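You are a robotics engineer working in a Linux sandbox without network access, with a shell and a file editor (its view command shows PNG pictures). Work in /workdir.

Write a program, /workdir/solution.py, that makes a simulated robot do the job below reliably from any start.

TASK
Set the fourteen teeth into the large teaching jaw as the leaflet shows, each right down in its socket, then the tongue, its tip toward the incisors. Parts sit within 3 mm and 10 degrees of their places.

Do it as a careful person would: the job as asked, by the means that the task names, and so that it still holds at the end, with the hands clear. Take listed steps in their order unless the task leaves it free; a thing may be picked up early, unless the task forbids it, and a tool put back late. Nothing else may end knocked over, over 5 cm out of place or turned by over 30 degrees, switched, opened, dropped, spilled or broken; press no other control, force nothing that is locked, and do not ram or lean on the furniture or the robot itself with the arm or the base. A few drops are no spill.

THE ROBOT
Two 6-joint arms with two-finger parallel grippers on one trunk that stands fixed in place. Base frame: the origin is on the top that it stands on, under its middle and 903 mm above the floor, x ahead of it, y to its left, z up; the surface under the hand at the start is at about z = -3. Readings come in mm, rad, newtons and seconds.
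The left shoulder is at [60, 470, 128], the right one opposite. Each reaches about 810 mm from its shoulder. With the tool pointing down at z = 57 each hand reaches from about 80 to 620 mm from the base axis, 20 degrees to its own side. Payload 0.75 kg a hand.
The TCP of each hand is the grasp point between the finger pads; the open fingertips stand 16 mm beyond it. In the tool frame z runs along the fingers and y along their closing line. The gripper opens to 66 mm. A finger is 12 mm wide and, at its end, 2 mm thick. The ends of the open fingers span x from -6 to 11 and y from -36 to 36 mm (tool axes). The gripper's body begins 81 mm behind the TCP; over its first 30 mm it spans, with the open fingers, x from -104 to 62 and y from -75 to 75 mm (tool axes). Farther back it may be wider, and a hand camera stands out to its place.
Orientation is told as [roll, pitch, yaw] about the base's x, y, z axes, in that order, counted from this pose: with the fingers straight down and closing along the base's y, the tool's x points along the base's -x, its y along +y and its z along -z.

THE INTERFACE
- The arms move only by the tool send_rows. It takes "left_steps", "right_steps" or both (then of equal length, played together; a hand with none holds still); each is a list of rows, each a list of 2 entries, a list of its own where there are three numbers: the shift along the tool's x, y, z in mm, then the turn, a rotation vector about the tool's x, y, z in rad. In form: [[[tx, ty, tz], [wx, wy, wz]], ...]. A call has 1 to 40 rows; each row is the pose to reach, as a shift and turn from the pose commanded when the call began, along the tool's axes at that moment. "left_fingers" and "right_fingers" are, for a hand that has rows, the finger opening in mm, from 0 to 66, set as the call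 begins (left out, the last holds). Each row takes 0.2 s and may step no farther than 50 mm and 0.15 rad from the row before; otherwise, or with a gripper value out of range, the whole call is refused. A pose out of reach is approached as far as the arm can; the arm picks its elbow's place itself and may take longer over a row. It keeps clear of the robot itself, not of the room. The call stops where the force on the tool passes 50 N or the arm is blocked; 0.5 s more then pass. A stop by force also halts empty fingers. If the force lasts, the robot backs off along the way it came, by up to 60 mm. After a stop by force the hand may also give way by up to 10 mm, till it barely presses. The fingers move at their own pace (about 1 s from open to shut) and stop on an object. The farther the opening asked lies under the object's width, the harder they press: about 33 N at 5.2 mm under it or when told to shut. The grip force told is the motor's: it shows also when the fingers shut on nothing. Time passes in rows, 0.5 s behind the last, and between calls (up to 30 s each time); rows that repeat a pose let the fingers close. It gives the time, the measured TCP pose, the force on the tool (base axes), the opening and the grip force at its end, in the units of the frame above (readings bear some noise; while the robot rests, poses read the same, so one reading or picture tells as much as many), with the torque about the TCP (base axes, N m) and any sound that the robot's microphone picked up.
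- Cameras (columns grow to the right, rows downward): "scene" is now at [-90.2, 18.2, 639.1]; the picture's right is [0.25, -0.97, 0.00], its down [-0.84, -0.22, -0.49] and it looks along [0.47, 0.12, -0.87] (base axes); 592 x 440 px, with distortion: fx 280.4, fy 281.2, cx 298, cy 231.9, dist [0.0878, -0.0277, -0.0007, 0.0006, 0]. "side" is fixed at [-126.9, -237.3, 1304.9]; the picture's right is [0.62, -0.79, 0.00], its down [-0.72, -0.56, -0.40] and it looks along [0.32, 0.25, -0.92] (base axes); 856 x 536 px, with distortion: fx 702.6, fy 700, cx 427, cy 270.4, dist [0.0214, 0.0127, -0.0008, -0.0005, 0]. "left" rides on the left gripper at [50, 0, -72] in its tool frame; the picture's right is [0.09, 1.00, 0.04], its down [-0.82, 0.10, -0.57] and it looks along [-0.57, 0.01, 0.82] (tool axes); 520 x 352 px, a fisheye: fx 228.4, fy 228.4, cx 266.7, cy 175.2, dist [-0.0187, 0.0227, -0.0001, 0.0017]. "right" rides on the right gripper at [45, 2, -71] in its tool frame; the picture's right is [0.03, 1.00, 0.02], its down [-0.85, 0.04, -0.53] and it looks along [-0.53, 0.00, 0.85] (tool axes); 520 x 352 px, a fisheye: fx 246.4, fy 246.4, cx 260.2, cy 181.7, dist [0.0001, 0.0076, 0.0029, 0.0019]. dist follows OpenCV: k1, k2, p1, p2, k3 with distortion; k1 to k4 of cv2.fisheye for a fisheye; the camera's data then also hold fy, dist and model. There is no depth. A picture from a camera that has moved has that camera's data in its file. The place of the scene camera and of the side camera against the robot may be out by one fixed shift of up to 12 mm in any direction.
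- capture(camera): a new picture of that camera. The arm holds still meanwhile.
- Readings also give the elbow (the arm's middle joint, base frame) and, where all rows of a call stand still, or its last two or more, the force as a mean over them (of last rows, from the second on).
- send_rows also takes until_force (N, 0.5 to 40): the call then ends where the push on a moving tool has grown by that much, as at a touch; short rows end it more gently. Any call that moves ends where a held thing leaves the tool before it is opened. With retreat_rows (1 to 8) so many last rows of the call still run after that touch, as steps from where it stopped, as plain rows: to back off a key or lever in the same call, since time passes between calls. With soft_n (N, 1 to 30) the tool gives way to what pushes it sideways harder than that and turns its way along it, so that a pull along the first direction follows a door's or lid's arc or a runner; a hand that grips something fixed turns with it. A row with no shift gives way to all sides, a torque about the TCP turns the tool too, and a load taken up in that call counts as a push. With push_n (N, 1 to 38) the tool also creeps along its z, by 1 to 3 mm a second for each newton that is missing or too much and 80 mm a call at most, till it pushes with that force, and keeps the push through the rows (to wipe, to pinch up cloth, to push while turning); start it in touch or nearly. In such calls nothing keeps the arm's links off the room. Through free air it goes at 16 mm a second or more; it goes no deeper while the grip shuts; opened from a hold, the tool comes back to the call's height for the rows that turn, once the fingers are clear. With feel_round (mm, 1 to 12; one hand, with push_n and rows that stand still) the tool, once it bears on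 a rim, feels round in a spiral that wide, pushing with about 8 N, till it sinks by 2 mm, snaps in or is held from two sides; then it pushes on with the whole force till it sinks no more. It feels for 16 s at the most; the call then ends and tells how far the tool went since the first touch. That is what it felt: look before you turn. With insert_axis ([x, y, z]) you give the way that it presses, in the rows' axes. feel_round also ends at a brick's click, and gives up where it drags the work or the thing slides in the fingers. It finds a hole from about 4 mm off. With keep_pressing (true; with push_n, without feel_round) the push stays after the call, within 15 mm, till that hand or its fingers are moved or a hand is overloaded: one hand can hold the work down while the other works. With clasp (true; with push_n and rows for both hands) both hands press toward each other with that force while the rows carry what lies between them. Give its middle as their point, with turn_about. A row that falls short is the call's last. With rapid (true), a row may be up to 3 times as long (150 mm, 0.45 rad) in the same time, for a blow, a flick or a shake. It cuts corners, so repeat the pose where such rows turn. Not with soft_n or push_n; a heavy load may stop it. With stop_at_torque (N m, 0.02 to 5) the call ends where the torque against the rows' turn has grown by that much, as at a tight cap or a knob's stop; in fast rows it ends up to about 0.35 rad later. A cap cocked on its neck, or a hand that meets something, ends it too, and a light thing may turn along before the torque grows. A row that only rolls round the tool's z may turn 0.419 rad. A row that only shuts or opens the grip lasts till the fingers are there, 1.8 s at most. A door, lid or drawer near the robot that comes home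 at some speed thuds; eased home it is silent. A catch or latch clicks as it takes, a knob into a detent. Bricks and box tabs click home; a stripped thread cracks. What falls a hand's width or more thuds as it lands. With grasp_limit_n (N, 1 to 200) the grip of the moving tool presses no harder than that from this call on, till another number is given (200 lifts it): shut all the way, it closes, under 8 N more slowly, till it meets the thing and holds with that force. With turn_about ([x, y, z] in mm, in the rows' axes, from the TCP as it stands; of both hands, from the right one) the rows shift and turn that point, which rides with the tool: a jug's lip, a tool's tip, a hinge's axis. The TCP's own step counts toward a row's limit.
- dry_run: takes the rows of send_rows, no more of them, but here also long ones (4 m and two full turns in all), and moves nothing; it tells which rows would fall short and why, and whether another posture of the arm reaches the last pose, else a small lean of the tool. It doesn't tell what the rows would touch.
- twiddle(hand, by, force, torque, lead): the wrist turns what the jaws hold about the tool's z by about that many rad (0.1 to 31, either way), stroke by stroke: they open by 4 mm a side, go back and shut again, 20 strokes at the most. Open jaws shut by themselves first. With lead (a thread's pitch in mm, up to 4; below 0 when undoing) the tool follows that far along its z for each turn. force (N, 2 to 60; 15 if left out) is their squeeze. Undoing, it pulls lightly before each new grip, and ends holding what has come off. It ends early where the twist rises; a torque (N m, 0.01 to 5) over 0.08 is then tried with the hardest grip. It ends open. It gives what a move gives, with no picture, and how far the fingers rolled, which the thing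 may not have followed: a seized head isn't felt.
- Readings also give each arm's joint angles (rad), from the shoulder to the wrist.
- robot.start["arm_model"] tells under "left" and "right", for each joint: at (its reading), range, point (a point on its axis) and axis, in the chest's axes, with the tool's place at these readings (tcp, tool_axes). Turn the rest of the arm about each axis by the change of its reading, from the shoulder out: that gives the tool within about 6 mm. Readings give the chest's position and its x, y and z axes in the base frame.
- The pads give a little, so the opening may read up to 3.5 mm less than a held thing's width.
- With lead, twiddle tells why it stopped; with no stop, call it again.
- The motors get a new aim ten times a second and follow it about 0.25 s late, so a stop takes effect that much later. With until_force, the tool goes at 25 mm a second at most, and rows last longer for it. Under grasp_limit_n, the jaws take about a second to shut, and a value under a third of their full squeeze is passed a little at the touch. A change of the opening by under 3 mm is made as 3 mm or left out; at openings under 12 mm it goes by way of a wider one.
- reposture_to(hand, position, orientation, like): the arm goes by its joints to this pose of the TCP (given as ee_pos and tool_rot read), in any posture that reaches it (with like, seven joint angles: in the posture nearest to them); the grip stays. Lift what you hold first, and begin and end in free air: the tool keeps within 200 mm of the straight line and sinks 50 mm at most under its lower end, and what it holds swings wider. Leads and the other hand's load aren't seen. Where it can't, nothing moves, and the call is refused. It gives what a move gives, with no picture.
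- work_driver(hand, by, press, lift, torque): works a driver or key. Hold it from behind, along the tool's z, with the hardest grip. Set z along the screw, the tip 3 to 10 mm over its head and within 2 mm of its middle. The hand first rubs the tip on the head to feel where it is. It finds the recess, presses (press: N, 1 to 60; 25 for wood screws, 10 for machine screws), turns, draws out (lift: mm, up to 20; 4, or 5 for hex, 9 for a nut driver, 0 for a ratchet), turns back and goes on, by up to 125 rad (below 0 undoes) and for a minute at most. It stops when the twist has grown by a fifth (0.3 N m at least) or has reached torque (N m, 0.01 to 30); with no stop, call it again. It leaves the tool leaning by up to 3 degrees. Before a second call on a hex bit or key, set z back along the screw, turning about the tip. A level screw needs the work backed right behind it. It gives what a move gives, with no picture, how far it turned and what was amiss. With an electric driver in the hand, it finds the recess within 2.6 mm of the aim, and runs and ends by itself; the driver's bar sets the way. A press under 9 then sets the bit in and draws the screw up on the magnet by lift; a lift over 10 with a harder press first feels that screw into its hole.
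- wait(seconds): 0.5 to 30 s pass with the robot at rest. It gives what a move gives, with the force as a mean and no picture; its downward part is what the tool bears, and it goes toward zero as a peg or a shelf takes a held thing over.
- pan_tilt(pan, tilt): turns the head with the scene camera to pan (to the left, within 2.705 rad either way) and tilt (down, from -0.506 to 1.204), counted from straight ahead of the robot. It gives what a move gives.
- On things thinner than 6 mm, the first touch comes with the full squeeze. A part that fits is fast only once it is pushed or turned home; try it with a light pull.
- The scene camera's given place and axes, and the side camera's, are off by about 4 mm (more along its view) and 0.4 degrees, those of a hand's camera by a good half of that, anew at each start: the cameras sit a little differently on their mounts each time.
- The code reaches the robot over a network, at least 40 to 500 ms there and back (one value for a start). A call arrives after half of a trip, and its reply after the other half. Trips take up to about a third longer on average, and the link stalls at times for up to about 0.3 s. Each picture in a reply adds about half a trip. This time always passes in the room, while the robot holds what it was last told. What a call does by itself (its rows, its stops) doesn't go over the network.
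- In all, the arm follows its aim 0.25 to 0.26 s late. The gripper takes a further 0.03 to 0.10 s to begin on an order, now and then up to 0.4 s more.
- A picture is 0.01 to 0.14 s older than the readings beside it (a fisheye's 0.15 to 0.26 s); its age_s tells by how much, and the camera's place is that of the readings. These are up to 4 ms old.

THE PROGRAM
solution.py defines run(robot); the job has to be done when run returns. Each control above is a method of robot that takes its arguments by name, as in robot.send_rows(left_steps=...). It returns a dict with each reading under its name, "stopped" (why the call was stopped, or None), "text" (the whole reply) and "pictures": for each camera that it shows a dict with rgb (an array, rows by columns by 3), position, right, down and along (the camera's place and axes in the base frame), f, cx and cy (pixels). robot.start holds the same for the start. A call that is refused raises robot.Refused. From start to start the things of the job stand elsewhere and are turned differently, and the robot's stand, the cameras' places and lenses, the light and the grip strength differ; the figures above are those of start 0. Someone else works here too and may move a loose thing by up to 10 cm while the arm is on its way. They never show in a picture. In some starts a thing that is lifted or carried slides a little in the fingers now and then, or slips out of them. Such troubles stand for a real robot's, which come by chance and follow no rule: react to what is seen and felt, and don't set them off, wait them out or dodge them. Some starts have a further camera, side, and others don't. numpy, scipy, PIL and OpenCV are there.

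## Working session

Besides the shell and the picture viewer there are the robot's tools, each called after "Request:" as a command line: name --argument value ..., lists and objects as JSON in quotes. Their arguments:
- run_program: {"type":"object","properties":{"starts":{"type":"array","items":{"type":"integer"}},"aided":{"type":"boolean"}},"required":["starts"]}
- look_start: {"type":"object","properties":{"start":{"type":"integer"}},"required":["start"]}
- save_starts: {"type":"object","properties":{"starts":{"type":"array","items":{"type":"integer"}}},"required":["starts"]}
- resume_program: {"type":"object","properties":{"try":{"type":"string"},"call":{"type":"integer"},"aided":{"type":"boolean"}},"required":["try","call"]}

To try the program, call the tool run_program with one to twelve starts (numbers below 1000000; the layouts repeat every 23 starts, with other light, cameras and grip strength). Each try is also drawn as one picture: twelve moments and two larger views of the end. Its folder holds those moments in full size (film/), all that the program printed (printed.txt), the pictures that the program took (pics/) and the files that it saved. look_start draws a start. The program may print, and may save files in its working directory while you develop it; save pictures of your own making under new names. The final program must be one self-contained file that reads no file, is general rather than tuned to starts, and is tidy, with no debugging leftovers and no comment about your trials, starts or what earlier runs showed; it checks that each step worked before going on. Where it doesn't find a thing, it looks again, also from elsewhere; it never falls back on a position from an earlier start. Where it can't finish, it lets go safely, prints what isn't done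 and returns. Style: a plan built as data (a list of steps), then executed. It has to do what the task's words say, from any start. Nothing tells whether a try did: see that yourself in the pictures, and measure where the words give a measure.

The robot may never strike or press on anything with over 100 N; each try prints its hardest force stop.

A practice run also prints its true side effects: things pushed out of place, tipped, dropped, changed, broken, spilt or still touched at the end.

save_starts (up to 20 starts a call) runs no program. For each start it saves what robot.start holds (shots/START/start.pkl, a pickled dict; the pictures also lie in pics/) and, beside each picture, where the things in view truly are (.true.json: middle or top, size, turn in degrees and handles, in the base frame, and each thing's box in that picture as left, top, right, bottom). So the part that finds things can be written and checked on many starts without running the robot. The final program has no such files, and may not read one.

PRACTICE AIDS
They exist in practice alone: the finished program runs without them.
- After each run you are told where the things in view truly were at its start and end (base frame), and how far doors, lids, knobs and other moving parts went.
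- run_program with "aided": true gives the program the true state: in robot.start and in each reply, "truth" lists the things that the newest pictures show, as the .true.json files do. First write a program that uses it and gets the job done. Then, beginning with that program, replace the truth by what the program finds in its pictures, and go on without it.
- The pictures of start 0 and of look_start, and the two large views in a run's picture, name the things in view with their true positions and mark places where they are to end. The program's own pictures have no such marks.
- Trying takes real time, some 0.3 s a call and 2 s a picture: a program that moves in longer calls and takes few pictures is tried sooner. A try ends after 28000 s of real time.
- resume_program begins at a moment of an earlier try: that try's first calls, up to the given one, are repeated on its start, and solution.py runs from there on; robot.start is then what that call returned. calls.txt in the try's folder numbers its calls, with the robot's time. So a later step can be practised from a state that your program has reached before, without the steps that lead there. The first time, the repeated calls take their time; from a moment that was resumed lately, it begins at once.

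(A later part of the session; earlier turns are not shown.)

```bash
cd /workdir && cat src/i_planner.py src/d_gripper.py src/e_parts.py
```

```text
# ---------------------------------------------------------------------- choosing a move

# bare spots of the table where a part can be laid down to be taken anew
SPOTS = np.array([(x, -190) for x in range(-240, 241, 60)])


@dataclass(eq=False)
class Place:
    """A pose in which a part can be left, and how deep it is then sunk into a hole."""

    sort: str  # seat, holder or table
    pose: np.ndarray
    depth: float = 0.0
    cost: float = 0.0


def seat_places(seats, kit):
    return [Place("seat", pose, (POST_Z if seat.kind == "tongue" else RIM_Z) - pose[2, 3])
            for seat in seats for pose in seat.poses(kit)]


def holder_places(part):
    turns = np.radians(range(0, 360, 180 if part.kind == "tongue" else 90))
    return [Place("holder", frame(rot(UP * turn), (x, y, HOLDER_FLOOR_Z)), HOLDER_Z - HOLDER_FLOOR_Z)
            for kind, x, y in HOLDERS if kind == part.kind for turn in turns]


def table_places(part):
    """A tooth lies there on its lower side, the tongue stands on its peg or leans on an edge.

    At a cost, a part is also left to tip over, or upside down.
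    """
    if part.kind == "tongue":
        leanings = [(X_AXIS, 0, 0), (X_AXIS, 51, 0), (X_AXIS, -51, 0),
                    (Y_AXIS, 72, 30), (Y_AXIS, -72, 30), (X_AXIS, 180, 50)]
    else:
        hinges = [X_AXIS, -X_AXIS, Y_AXIS, -Y_AXIS]
        if abs(part.pose[2, 2]) < 0.95:
            hinges = [unit(np.cross(part.pose[2, :3], UP))]
        tilts = [(76 if part.kind == "molar" else 82, 0)] + [(125, 15), (180, 30)] * int(part.pose[2, 2] < -0.3)
        leanings = [(hinge, tilt, cost) for tilt, cost in tilts for hinge in hinges]
    places = []
    for (hinge, tilt, cost), turn in product(leanings, range(0, 360, 45)):
        axes = rot(UP * np.radians(turn)) @ rot(hinge * np.radians(tilt))
        height = TABLE_Z - min(VERTICES[part.kind] @ axes[2])
        places += [Place("table", frame(axes, (*(spot - axes[:2, 2] * 30), height)), cost=cost) for spot in SPOTS]
    return places


@dataclass(eq=False)
class Grip:
    hand: str
    tool: np.ndarray  # in the part's frame
    width: float
    cost: float = 0.0
    doubt: float = 0.0  # the cost of trusting the part's pose in it to hit a hole
    gap: float = 4.0  # between each finger and the part as the hand comes down


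def pinch(kind, axes):
    """The tool's pose with these axes where it pinches a crown, and the width between the pads."""
    crown = PIECES[kind][0] @ axes
    weights = [np.exp((side * crown[:, 1] - (side * crown[:, 1]).max()) / 0.4) for side in (1, -1)]
    touches = np.array([weight @ crown / weight.sum() for weight in weights])
    if kind == "tongue":
        touches += np.outer(-8 - touches @ axes[0], axes[0])
    point = np.r_[touches[:, :2].mean(0), touches[:, 2].max()]
    return frame(axes, axes @ (point - PAD)), np.ptp(crown[:, 1])


def crown_grips(part):
    if part.kind == "tongue":
        ways = product((0, 180), range(-60, 61, 10), (0, -15, 15, -32, 32))
    else:
        spins = [0, 90, 180, 270]
        if part.pose[2, 2] < 0.95:
            level = np.degrees(np.arctan2(part.pose[2, 1], part.pose[2, 0]))
            spins += [level, level + 180]
        ways = product(spins, range(-120, 121, 10), [0])
    grips = []
    for spin, tilt, lean in ways:
        tool, width = pinch(part.kind, rot(X_AXIS * np.radians(lean)) @ tool_axes(*np.radians([spin, tilt])))
        cost = ((tilt - 8) / 35) ** 2 + (lean / 15) ** 2 + 0.4 * (spin % 180 == 90)
        grips += [Grip(hand, tool, width, min(cost, 2 + cost / 4), 4 * (spin % 90 != 0)) for hand in SIDE]
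    return grips


def rough_grips(part):
    """Grips from all sides and anywhere along a part, good only to get it out of a tight spot."""
    rings = [piece.reshape(-1, RING, 3) for piece in PIECES[part.kind]]
    skin = np.vstack([np.linspace(a, b, int(abs(a - b).max() / 2) + 1).reshape(-1, 3)
                      for piece in rings for a, b in zip(piece, piece[1:])])
    lengthwise = rot(Y_AXIS * np.pi / 2) if part.kind == "tongue" else np.eye(3)
    turns = (lengthwise @ tool_axes(*np.radians(way)) for way in product(range(0, 360, 15), repeat=2))
    grips = []
    for axes in filter(lambda axes: part.pose[2, :3] @ axes[:, 2] < -0.6, turns):
        for along, shallow in product(range(-32, 9, 5), (0, 3)):
            tool = frame(axes, MIDDLES[part.kind] + lengthwise[:, 2] * along - axes @ (PAD + shallow * UP))
            x, y, z = carry(inverse(tool), skin).T
            outside = np.maximum(z - FINGERTIP[2], abs(x - PAD[0]) - 5 + 0.28 * (z - FINGERTIP[2]))
            pinched = y[(outside < 0) & (z > 4)]
            if len(pinched) < 10 or np.ptp(pinched) > OPEN - 9:
                continue
            taper = np.ptp(y[outside < 3]) - np.ptp(pinched)
            middle = (pinched.min() + pinched.max()) / 2
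            grips += [Grip(hand, shifted(tool, axes[:, 1] * (middle + aside)), np.ptp(pinched),
                           2 * taper + shallow + abs(aside) + abs(along) / 15, np.inf, 2.5)
                      for aside in (0, -2, 2) for hand in SIDE if taper < 1.5]
    return grips


@dataclass(eq=False)
class Move:
    part: Part
    grip: Grip
    place: Place
    cost: float


class Planner:
    """Finds the next move on a part's best route to one of the goals.

    A route may lead by way of holders or of the bare table, to change the hand or the grip.
    """

    RELAY_COST = 3.0

    def __init__(self, bench, part, grips, held=None):
        """held is the grip in which the part already is, if any."""
        self.part, self.calibration = part, bench.calibration
        self.others = bench.besides(part)
        self.obstacles = bench.obstacles(without=part)
        self.grips = np.array(grips + [held] * bool(held))
        self.taking = np.where(self.grips == held, 0, np.inf) if held else self.strains(part.pose)
        # for each grip: the cost from holding the part in it on, and where to leave it first
        self.onward = np.full(len(self.grips), np.inf)
        self.first = np.full(len(self.grips), None)
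        self.relays = []

    def sample(self, count):
        """About so many of the grips in which the part can be taken: of all sorts, but mostly easy ones."""
        order = np.argsort(self.taking)[:np.isfinite(self.taking).sum() + 1]
        return list(self.grips[order[np.unique((np.linspace(0, 1, count) ** 2 * (len(order) - 1)).astype(int))]])

    def offer(self, place, costs):
        """Notes for each grip what it costs to go on by leaving the part at a place."""
        costs = costs + place.cost + [grip.doubt if place.depth else 0 for grip in self.grips]
        self.first[costs < self.onward] = place
        self.onward = np.minimum(costs, self.onward)

    def vacant(self, place):
        points = carry(place.pose, VERTICES[self.part.kind][::4])
        if place.sort == "table":
            return self.obstacles.clearance(points + 12.5 * UP) >= 12
        return all(other.distance(points + lift * UP).min() > -1.5 for other in self.others for lift in (0, 20, 40))

    def strain(self, grip, pose, gap):
        """How awkward a grip is at a pose, with the fingers opened by a gap on each side."""
        tool, scale = pose @ grip.tool, self.calibration.scale
        if tool[2, 2] > -0.2 or abs(tool[2, 1]) > 0.72:
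            return np.inf
        margin = min(joint_margin(self.calibration.joints(grip.hand, shifted(tool, UP * lift)))
                     for lift in (0, 42))
        if margin < 0.03:
            return np.inf
        fingers = np.vstack([finger_points(grip.width * scale + extra) for extra in (0, 2 * gap)])
        finger_room = self.obstacles.clearance(carry(tool, fingers / scale))
        body_room = self.obstacles.clearance(carry(tool, BODY_POINTS / scale))
        if finger_room < 0 or body_room < 5:
            return np.inf
        return 3 / (finger_room + 0.7) + 15 / body_room + 0.15 / margin

    def strains(self, pose, gap=None):
        return np.array([self.strain(grip, pose, gap or grip.gap) + grip.cost / 2 for grip in self.grips])

    def aim_at(self, goals):
        for place in filter(self.vacant, goals):
            self.offer(place, self.strains(shifted(place.pose, 3 * UP), 2.5))

    def allow(self, places):
        """Lets routes also lead by way of these places."""
        self.relays += [(place, self.strains(shifted(place.pose, -UP))) for place in filter(self.vacant, places)]
        for place, strains in self.relays * 2:
            self.offer(place, strains + self.RELAY_COST + (strains + self.onward).min())

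    def best_move(self, whims=0.0):
        costs = self.taking + self.onward + whims
        return Move(self.part, self.grips[costs.argmin()], self.first[costs.argmin()], costs.min())


# ------------------------------------------------------------------------- the gripper

OPEN = 66.0
FINGERTIP = np.array([3.7, 0, 15.6])
PAD = np.array([3.0, 0, 11])  # where the fingers pinch
# sections of a finger: z, both ends in x, and both faces in y counted from half the opening
FINGER = np.array([[15.6, -1.2, 8.6, -0.1, 1.9], [-20, -14.1, 15.7, 3.5, 17.3],
                   [-42, -22, 20, 5.7, 24.5], [-50, -25, 27, 6.3, 26.5],
                   [-62, -27, 27, 6.5, 27.5], [-82, -22, 19, 6.5, 28]])
CUT_OUT = [(2.3, -2.6), (-3.85, -20), (5.8, -20)]  # x and z of a triangle in its inner face
# boxes of rail, hand camera, the bracket opposite and wrist: x, y and z ranges
BODY = [((-34, 32), (-76, 76), (-115, -81)), ((32, 66), (-20, 20), (-95, -66)),
        ((-95, -34), (-24, 24), (-135, -88)), ((-118, -95), (-24, 24), (-135, -92)),
        ((-35, 35), (-35, 35), (-215, -115))]


def finger_section(z, opening, side):
    low, high, inner, outer = (np.interp(-z, -FINGER[:, 0], column) for column in FINGER.T[1:])
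    inner, outer = side * (opening / 2 + inner), side * (opening / 2 + outer)
    return np.array([[low, inner, z], [high, inner, z], [high, outer, z], [low, outer, z]])


def along_outline(corners, count):
    share = (np.arange(count) / count)[:, None, None]
    return (corners + (np.roll(corners, -1, 0) - corners) * share).reshape(-1, 3)


def box_surface(ranges, spacing=14):
    axes = [np.linspace(low, high, int((high - low) / spacing) + 2) for low, high in ranges]
    points = np.array(list(product(*axes)))
    return points[(points[:, :, None] == np.array(ranges)).any((1, 2))]


SHUT_FINGERS = np.vstack([along_outline(finger_section(z, 0.3, side), 3) for side in (1, -1)
                          for z in (15.6, 12, 8, 4, 0, -5, -11, -18, -26, -36, -48, -62)])
BODY_POINTS = np.vstack([box_surface(ranges) for ranges in BODY])


def finger_points(opening):
    return SHUT_FINGERS + np.sign(SHUT_FINGERS[:, 1:2]) * Y_AXIS * opening / 2


def mask_hand(view, tool, opening, boxes=()):
    """Strikes from a view what the fingers and these boxes of a tool in its camera's frame hide."""
    covered = np.zeros(view.free.shape, np.uint8)
    hulls = [box_surface(ranges) for ranges in boxes]
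    for side in (1, -1):
        rings = [along_outline(finger_section(z, opening, side), 4) for z in np.r_[15.6, -2, FINGER[1:, 0]]]
        hulls += [np.vstack(pair) for pair in zip(rings, rings[1:])]
    for points in hulls:
        fill_hull(covered, view.lens(carry(tool, points)), 1)
    rows, cols = np.indices(covered.shape)
    covered[np.hypot(cols - view.centre[0], rows - view.centre[1]) > 245] = 1
    covered[:2], covered[-2:] = 1, 1
    view.free &= cv2.dilate(covered, cv2.getStructuringElement(cv2.MORPH_ELLIPSE, (5, 5))) == 0


def finger_edges(view, opening):
    """The straight outlines of the fingers' ends and of their dark cut-outs, as seen_edges gives the kit's."""
    points, tangents, inside = [], [], []
    for side in (1, -1):
        tip, root = finger_section(15.6, opening, side), finger_section(-20, opening, side)
        middle = 0.7 * tip.mean(0) + 0.3 * root.mean(0)
        cut = np.array([(x, finger_section(z, opening, side)[0, 1], z) for x, z in CUT_OUT])
        for a, b, dark, count in ((tip[0], root[0], middle, 30), (tip[2], root[2], middle, 24),
                                  (tip[0], tip[1], middle, 8),
                                  (cut[0], cut[1], cut.mean(0), 20), (cut[0], cut[2], cut.mean(0), 20)):
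            points += list(a + (b - a) * np.linspace(0.15, 0.85, count)[:, None])
            tangents += [unit(b - a)] * count
            inside += [dark] * count
    points, pixels = np.array(points), view.project(np.array(points))
    normals = unit(view.project(points + np.array(tangents) / 3) - pixels)[:, ::-1] * [1, -1]
    normals *= np.sign(((pixels - view.project(np.array(inside))) * normals).sum(1))[:, None]
    return points, pixels, normals, np.tile(DARK, (len(points), 1))


def measure_mount(reply, hand):
    """A hand camera's pose in the tool frame and its information, from where it sees the fingers."""
    view = View(reply["pictures"][hand])
    given = inverse(read_pose(reply, hand)) @ view.pose
    options = [(0.45, given, np.zeros((6, 6)))]
    for shift in product((0, -1, 1, -2, 2), repeat=3):
        view.pose = given @ frame(origin=np.multiply(shift, (2, 2, 4)))
        information, share = align(view, lambda: finger_edges(view, reply[hand + "_width"]),
                                   (7, 5, 3, 2, 2), np.diag(Calibration.MOUNT_SPREAD ** -2) / 10)
        options.append((share, view.pose, information))
    return max(options, key=lambda option: option[0])[1:]


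# --------------------------------------------------------------------------- the parts

RING = 40  # vertices round a piece


def loft(levels, power, cusps=0, depth=0.0, offsets=None):
    """Vertices of a convex piece through rings of (z, half x, half y); cusps wave its top."""
    rings = []
    wave = depth * (0.5 + 0.5 * np.cos(cusps * np.arange(RING) * 2 * np.pi / RING))
    for k, (z, a, b) in enumerate(levels):
        heights = z - wave * max(0, 1 - (len(levels) - 1 - k) / 2)
        rings.append(np.c_[superellipse(a, b, power, RING), heights] + (offsets[k] if offsets else 0))
    return np.vstack(rings)


def tongue_body():
    sections = [(-47.5, 18.5, 7.9, 27.6), (-42.5, 24.2, 11.6, 31.4), (-25.4, 26.6, 12.8, 32.9),
                (0, 25.7, 12.4, 32.2), (20.5, 23.2, 10.8, 30), (34.3, 18.8, 8.6, 27.6),
                (44, 13.1, 6.2, 25.4), (49.8, 3.8, 1.8, 23.1)]
    return loft([s[:3] for s in sections], 3.0, offsets=[Y_AXIS * s[3] for s in sections])[:, [2, 0, 1]]


# Each part is a list of convex pieces, its crown first; z runs up from the root's tip.
PIECES = {
    "incisor": [loft([(31.2, 6.2, 6.7), (36.1, 7.5, 7), (41, 8.1, 6.5), (47.1, 8.2, 5.1),
                      (52.9, 7.5, 3.4), (56.3, 6.2, 2.3)], 2.85),
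                loft([(0, 2.4, 3.3), (31.2, 6.2, 6.5)], 2.85)],
    "canine": [loft([(37.5, 7.9, 8), (43, 9.4, 8.3), (50.7, 10.2, 7.3), (54.9, 9.1, 6.4),
                     (61, 6.4, 4.8), (66.9, 2, 2.5)], 2.8),
               loft([(0, 3.7, 3.8), (37.5, 7.8, 7.7)], 2.8)],
    "premolar": [loft([(32.9, 7.5, 8.4), (37.3, 9.3, 10.3), (43.2, 10.15, 11.4), (49.3, 10.15, 11.3),
                       (53.9, 9, 10.5), (57.4, 7.9, 8.8)], 2.85, 2, 4.6),
                 loft([(0, 3.6, 3.6), (32.9, 7, 8.7)], 2.85)],
    "molar": [loft([(27.7, 10.5, 10), (33.4, 14.25, 13.55), (39.4, 15.75, 14.7), (44.7, 15.35, 14.5),
                    (48.1, 14.2, 13.2), (51, 12.4, 10.8)], 2.9, 4, 4.4)]
    + [loft([(0, 1.4, 5.6), (27.7, 6, 10.4)], 2.9, offsets=[X_AXIS * 4.1 * side, X_AXIS * 5.2 * side])
       for side in (1, -1)],
    "tongue": [tongue_body(), loft([(0, 12, 3.5), (21, 16, 6)], 3.0)],
}
TEETH = ("molar", "premolar", "canine", "incisor")
VERTICES = {kind: np.vstack(pieces) for kind, pieces in PIECES.items()}
PLANES = {kind: ConvexHull(points).equations for kind, points in VERTICES.items()}
MIDDLES = {kind: UP * pieces[0][:, 2].mean() for kind, pieces in PIECES.items()}


@dataclass(eq=False)
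class Part:
    kind: str
    pose: np.ndarray
    match: float = 0.0  # the share of its outline that the last pictures bore out

    @property
    def middle(self):
        """The middle of its crown."""
        return carry(self.pose, MIDDLES[self.kind])

    def points(self):
        return carry(self.pose, VERTICES[self.kind])

    def distance(self, points):
        """About how far points are outside the part's hull."""
        planes = PLANES[self.kind]
        return (carry(inverse(self.pose), points) @ planes[:, :3].T + planes[:, 3]).max(-1)


def lacking(kind, parts):
    """How many more of a kind the set has than are among these parts."""
    return {"canine": 2, "tongue": 1}.get(kind, 4) - sum(part.kind == kind for part in parts)
```

```bash
cd /workdir && cat dev/ed.py dev/log.py dev/b2.py dev/brief.py dev/t22.py dev/hh.py
```

```text
def sub(f,a,b,n=1):
    s=open(f).read(); assert a in s,(f,a); open(f,'w').write(s.replace(a,b) if n==0 else s.replace(a,b,n))
def between(f,a,b,new):
    s=open(f).read(); i=s.index(a); j=s.index(b,i) if b else len(s); open(f,'w').write(s[:i]+new+s[j:])


# ======== development only
import pickle, time, traceback
np.set_printoptions(precision=1, suppress=True, linewidth=200)
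class Logged:
    def __init__(s, robot):
        s.r=robot; s.start=robot.start; s.Refused=robot.Refused; s.k=0; s.t0=time.time()
        for h in SIDE:
            if h not in s.start['pictures']: s.start['pictures'][h]=robot.capture(camera=h)['pictures'][h]
        s.f=open('log.pkl','wb'); pickle.dump(('start',{},s.start),s.f)
    def __getattr__(s, name):
        def call(**kw):
            s.k+=1
            try: r=getattr(s.r,name)(**kw)
            except s.Refused as e:
                pickle.dump((name,kw,str(e)),s.f); s.f.flush(); note('REFUSED',name,str(e)); raise
            pickle.dump((name,kw,r),s.f); s.f.flush(); s.last=r
            if r.get('stopped'): note('STOPPED',name,r['stopped'])
            return r
        return call
def show(x):
    if isinstance(x,Part): return '%s(%.0f %.0f %.0f t%.0f m%.2f)'%(x.kind[:3],*x.middle,degrees_between(x.pose[:3,2],UP),x.match)
    if isinstance(x,np.ndarray) and x.shape==(4,4): return '[%.1f %.1f %.1f|%.0f %.0f %.0f]'%(*x[:3,3],*np.degrees(rotvec(x[:3,:3])))
    if isinstance(x,(float,np.floating)): return '%.2f'%x
    return str(x)
def note(*a):
    print(note.robot.k if note.robot else '',*map(show,a),file=note.f,flush=True)
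note.robot=None; note.f=None
main=run
def run(robot):
    robot=note.robot=Logged(robot); note.f=open('notes.txt','w')
    try: main(robot)
    except Exception: traceback.print_exc()
    print('real',round(time.time()-robot.t0),'cpu',round(time.process_time()))
"""very short: drops and what came of them"""
import sys,subprocess,re
t=subprocess.run(['python3','dev/brief.py']+sys.argv[1:],capture_output=True,text=True).stdout
t=re.sub(r' c\.[6-9]\d/\d+(~[12]\.\d+)?(?= |\n)| w-?0\.\d/[012]\.\d+| t\.[5-9]\d(~[12]\.\d+)?| e\[.*?\]| p\[.*?\] [\d.-]+| I\.[6-9]\d(?= )| weak:\w+0\.[45]\d/\d+~0\.\d+','',t)
t=re.sub(r' *\n +',' ',t); t=re.sub(r'\d+ hitch \d+ FAILED \d+ ','',t); t=re.sub(r'DROP at \[ *(-?\d+)\.\d? +(-?\d+)\.\d? +(-?\d+)\.\d? *\]',r'DROP z\3',t)
print('\n'.join(l for l in t.splitlines() if not re.search(r'>seat -?\d+,-?\d+ [\d.]+ *$',l)))
"""brief.py run_dir [all]: one line for each move"""
import sys,re
num=lambda l:[float(x) for x in re.findall(r'-?[\d.]+',l.split('[')[1])]
for d in [a for a in sys.argv[1:] if a!='all']:
    L=open(d+'/notes.txt').read().splitlines(); blocks=[[]]
    for l in L:
        if ' == ' in l: blocks.append([])
        blocks[-1].append(l)
    print('#####',d,len(blocks)-1,'moves'); old=set()
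    for b in blocks:
        out=[]; odd=False; over=b is blocks[0]
        for l in b:
            w=l.split(); k=w[1]
            if k=='==': out.append(re.sub(r'\[(-?\d+)\.\d (-?\d+)\.\d .*?\]',r'\1,\2',l).replace('.00','').replace(' tilt ','').replace(' == ',' ').replace(' to ',' >'))
            elif k=='stock':
                P=re.findall(r'\w+\(.*?\)',l); key=lambda p:(p[:3],[float(x) for x in p[4:].split()[:3]])
                near=lambda p,S:any(key(p)[0]==key(q)[0] and max(abs(a-b) for a,b in zip(key(p)[1],key(q)[1]))<3 for q in S)
                seated=lambda p:(66<key(p)[1][2]<76 or p[:3]=='ton' and 43<key(p)[1][2]<49) and int(p.split()[3][1:])<5
                new=[p for p in P if (old and not near(p,old) and not seated(p)) or (not old and (int(p.split()[3][1:])>4 or float(p.split()[4][1:-1])<.66))]; old=set(P)
                if new or w[3]!='15' or any('FAILED' in o for o in out): out.append(f'\n     {w[0]} stock v{w[2]} n{w[3]} '+' '.join(new)); odd=True
            elif k=='confirm':
                if not over: out.append(f'c{w[4][1:]}/{w[5]}'+(f'~{w[6]}' if float(w[6])>1.5 else '')); odd|=float(w[4])<.55 or (float(w[6])>2 and '>table' not in out[0])
                elif (float(w[4])<=.5 or float(w[6])>2.5) and int(w[5])>=20: out.append(f'weak:{w[2][:3]}{w[4]}/{w[5]}~{w[6]}'); odd=True
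            elif k=='inspect':
                v=num(l); big=max(map(abs,v[:3]))>2 or max(map(abs,v[3:]))>3
                out.append(f'I{w[2][1:]}'+('['+l.split('[')[1] if big or 'all' in sys.argv else '')); odd|=big or float(w[2])<.6
            elif k=='track': out.append(f't{w[2][1:]}'+(f'~{w[4]}' if float(w[4])>1.2 else '')); odd|=float(w[2])<.5 or float(w[4])>1.8
            elif k=='closed': e=float(w[3])+1.3-float(w[4]); out.append(f'w{e:.1f}/{w[2]}'); odd|=abs(e)>1.5 or float(w[2])>3
            elif k=='entered':
                v=num(l); e=(v[0],v[1],v[2]-v[6]+7)
                if max(map(abs,e))>3 or 'all' in sys.argv: out.append('e[%.1f %.1f %.1f]'%e); odd=True
            elif k=='pressed': last=l.split('pressed ')[1]
            elif k=='left':
                over=True; v=num(l); big=max(map(abs,v[:3]))>1.5 or max(map(abs,v[3:]))>5
                if big and '>table' not in out[0]: out.append('p'+last+' L['+l.split('[')[1]); odd=True
            else: out.append(l); odd=True; over|=k=='FAILED'
        if odd or 'all' in sys.argv: print(' '.join(out))
"""plan only, on the true layouts"""
import sys,time; sys.path.insert(0,'dev')
import mk; S=mk.load(['dev/log.py']); from sol import *
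from truth import *
HT=dict(incisor=57,canine=68,premolar=58,molar=52.5,tongue=45)
class R: pass
def job_for(s,shift=(0,0,0)):
    T=truth(s); r=R(); r.start=start(s); job=Job(r); j=[t for t in T if 'jaw' in t['name']][0]; yaw=np.radians(j['yaw'])
    K=frame(rot(UP*yaw),[*j['centre'][:2],j['foot_top_z'][0]]); c=job.calibration=Calibration(K,{h:(np.eye(4),np.zeros((6,6))) for h in SIDE})
    c.values[4]=np.mean([t['size'][2]/68 for t in T if 'canine' in t['name']])
    for t in T:
        k=t['name'].split()[-1]
        if k in HT:
            P=c.to_kit(frame(rot(UP*np.radians(t['yaw'])),t['centre'])); A=P[:3,:3]; p=P[:3,3]
            if t['tilt']>10:
                d=np.array([np.sign(p[0]),0,0]) if abs(p[0])>300 else np.array([0,np.sign(p[1]),0]); a=max([A[:,0],-A[:,0],A[:,1],-A[:,1]],key=lambda a:a@d) if k=='molar' else d
                A=rot(np.cross(UP,a)*np.radians(t['tilt']))@A
            job.parts.append(Part(k,frame(A,p-A[:,2]*HT[k]/2)))
    job.leaflet=Leaflet(0,160,0,222)
    for t in T:
        if 'leaflet' in t['name']:
            P=c.to_kit(frame(rot(UP*np.radians(t['yaw'])),t['centre'])); job.leaflet=Leaflet(P[0,3],P[1,3]-t['size'][1]/2/c.scale-5,np.arctan2(P[1,0],P[0,0]),222)
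    c.values[:3]+=shift; job.map_room(); return job
def dry(job):
    out=''
    for kind in (*TEETH,'tongue'):
        for _ in range(14):
            if not job.open_seats([kind]) or not any(p.kind==kind for p in job.loose_parts()): break
            m=job.next_move(kind)
            if not m: out+=f' STUCK {[show(p) for p in job.loose_parts() if p.kind==kind]}'; break
            tilt=np.degrees(np.arctan2(-m.grip.tool[2,0],-m.grip.tool[2,2])); m.part.pose=m.place.pose
            out+=' %s%s%s%.0f%s:%.0f'%(m.part.kind[0],m.grip.hand[0].upper(),'r' if m.grip.gap<3 else 'x' if abs(m.grip.tool[0,1])>.9 else '',tilt,'T' if not m.place.depth else 'H' if m.place.pose[2,3]<4 else '',m.cost)
    return out
if __name__=='__main__':
  for s in map(int,sys.argv[1:]):
    t0=time.time(); job=job_for(s); print(s,len(job.parts),job.calibration.values[:2],dry(job),round(time.time()-t0),flush=True)
import sys,pickle,time; sys.path.insert(0,'dev')
import mk; S=mk.load(['dev/log.py']); from sol import *
from mont import mont
HT=dict(incisor=57,canine=68,premolar=58,molar=52.5,tongue=45)
def recs(d):
    R=pickle.load(open(d+'/recs.pkl','rb'))
    for x in R:
        if x['neutral'] is not None and x['held']: paint(x['view'],x['neutral'])
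    return R
def zoom(v,centre,size=(130,130),z=4,dots=()):
    o=np.round(centre).astype(int)-np.array(size)//2
    im=cv2.warpAffine(v.rgb[...,::-1],np.array([[z,0,-z*o[0]],[0,z,-z*o[1]]],float),(size[0]*z,size[1]*z),flags=cv2.INTER_CUBIC)
    for u,c in dots:
        for q in u: cv2.circle(im,tuple(np.round((q-o)*z*16).astype(int)),16,c,-1,cv2.LINE_AA,4)
    return im
def centre(p): return carry(p.pose,UP*HT[p.kind]/2)
def true_frame(R):
    """similarity from the true base frame to the kit frame, from the standing teeth"""
    x=R[-1]; val=x['values']; K=inverse(frame(rot(UP*val[3]),val[:3])); T=K/val[4]; T[3,3]=1
    pairs={}
    for x in R[16:]:
        for t in x['truth'] or []:
            k=t['name'].split()[-1]
            if k in TEETH and t['tilt']<3:
                for p in x['parts']:
                    if p.kind==k and np.linalg.norm(centre(p)-carry(T,t['centre']))<9 and p.pose[2,2]>.99: pairs[tuple(t['centre'])]=centre(p)
    A=np.array(list(pairs)); B=np.array(list(pairs.values())); ok=np.ones(len(A),bool)
    for _ in range(3):
        a,b=A[ok]-A[ok].mean(0),B[ok]-B[ok].mean(0); th=np.arctan2((a[:,0]*b[:,1]-a[:,1]*b[:,0]).sum(),(a[:,:2]*b[:,:2]).sum()); sc=np.sqrt((b[:,:2]**2).sum()/(a[:,:2]**2).sum()); Q=rot(UP*th)*sc; T=frame(Q,B[ok].mean(0)-Q@A[ok].mean(0))
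        e=np.linalg.norm(carry(T,A)-B,axis=1); ok=e<1.8
    print('frame',len(A),ok.sum(),'rms %.2f'%np.sqrt((e[ok]**2).mean()),'scale %.4f %.4f'%(1/sc,val[4]),'offset',carry(inverse(T),[0,0,0])-val[:3])
    return T

def snap(d,k): return pickle.load(open(f'runs/{d}/snap{k}.pkl','rb'))
```

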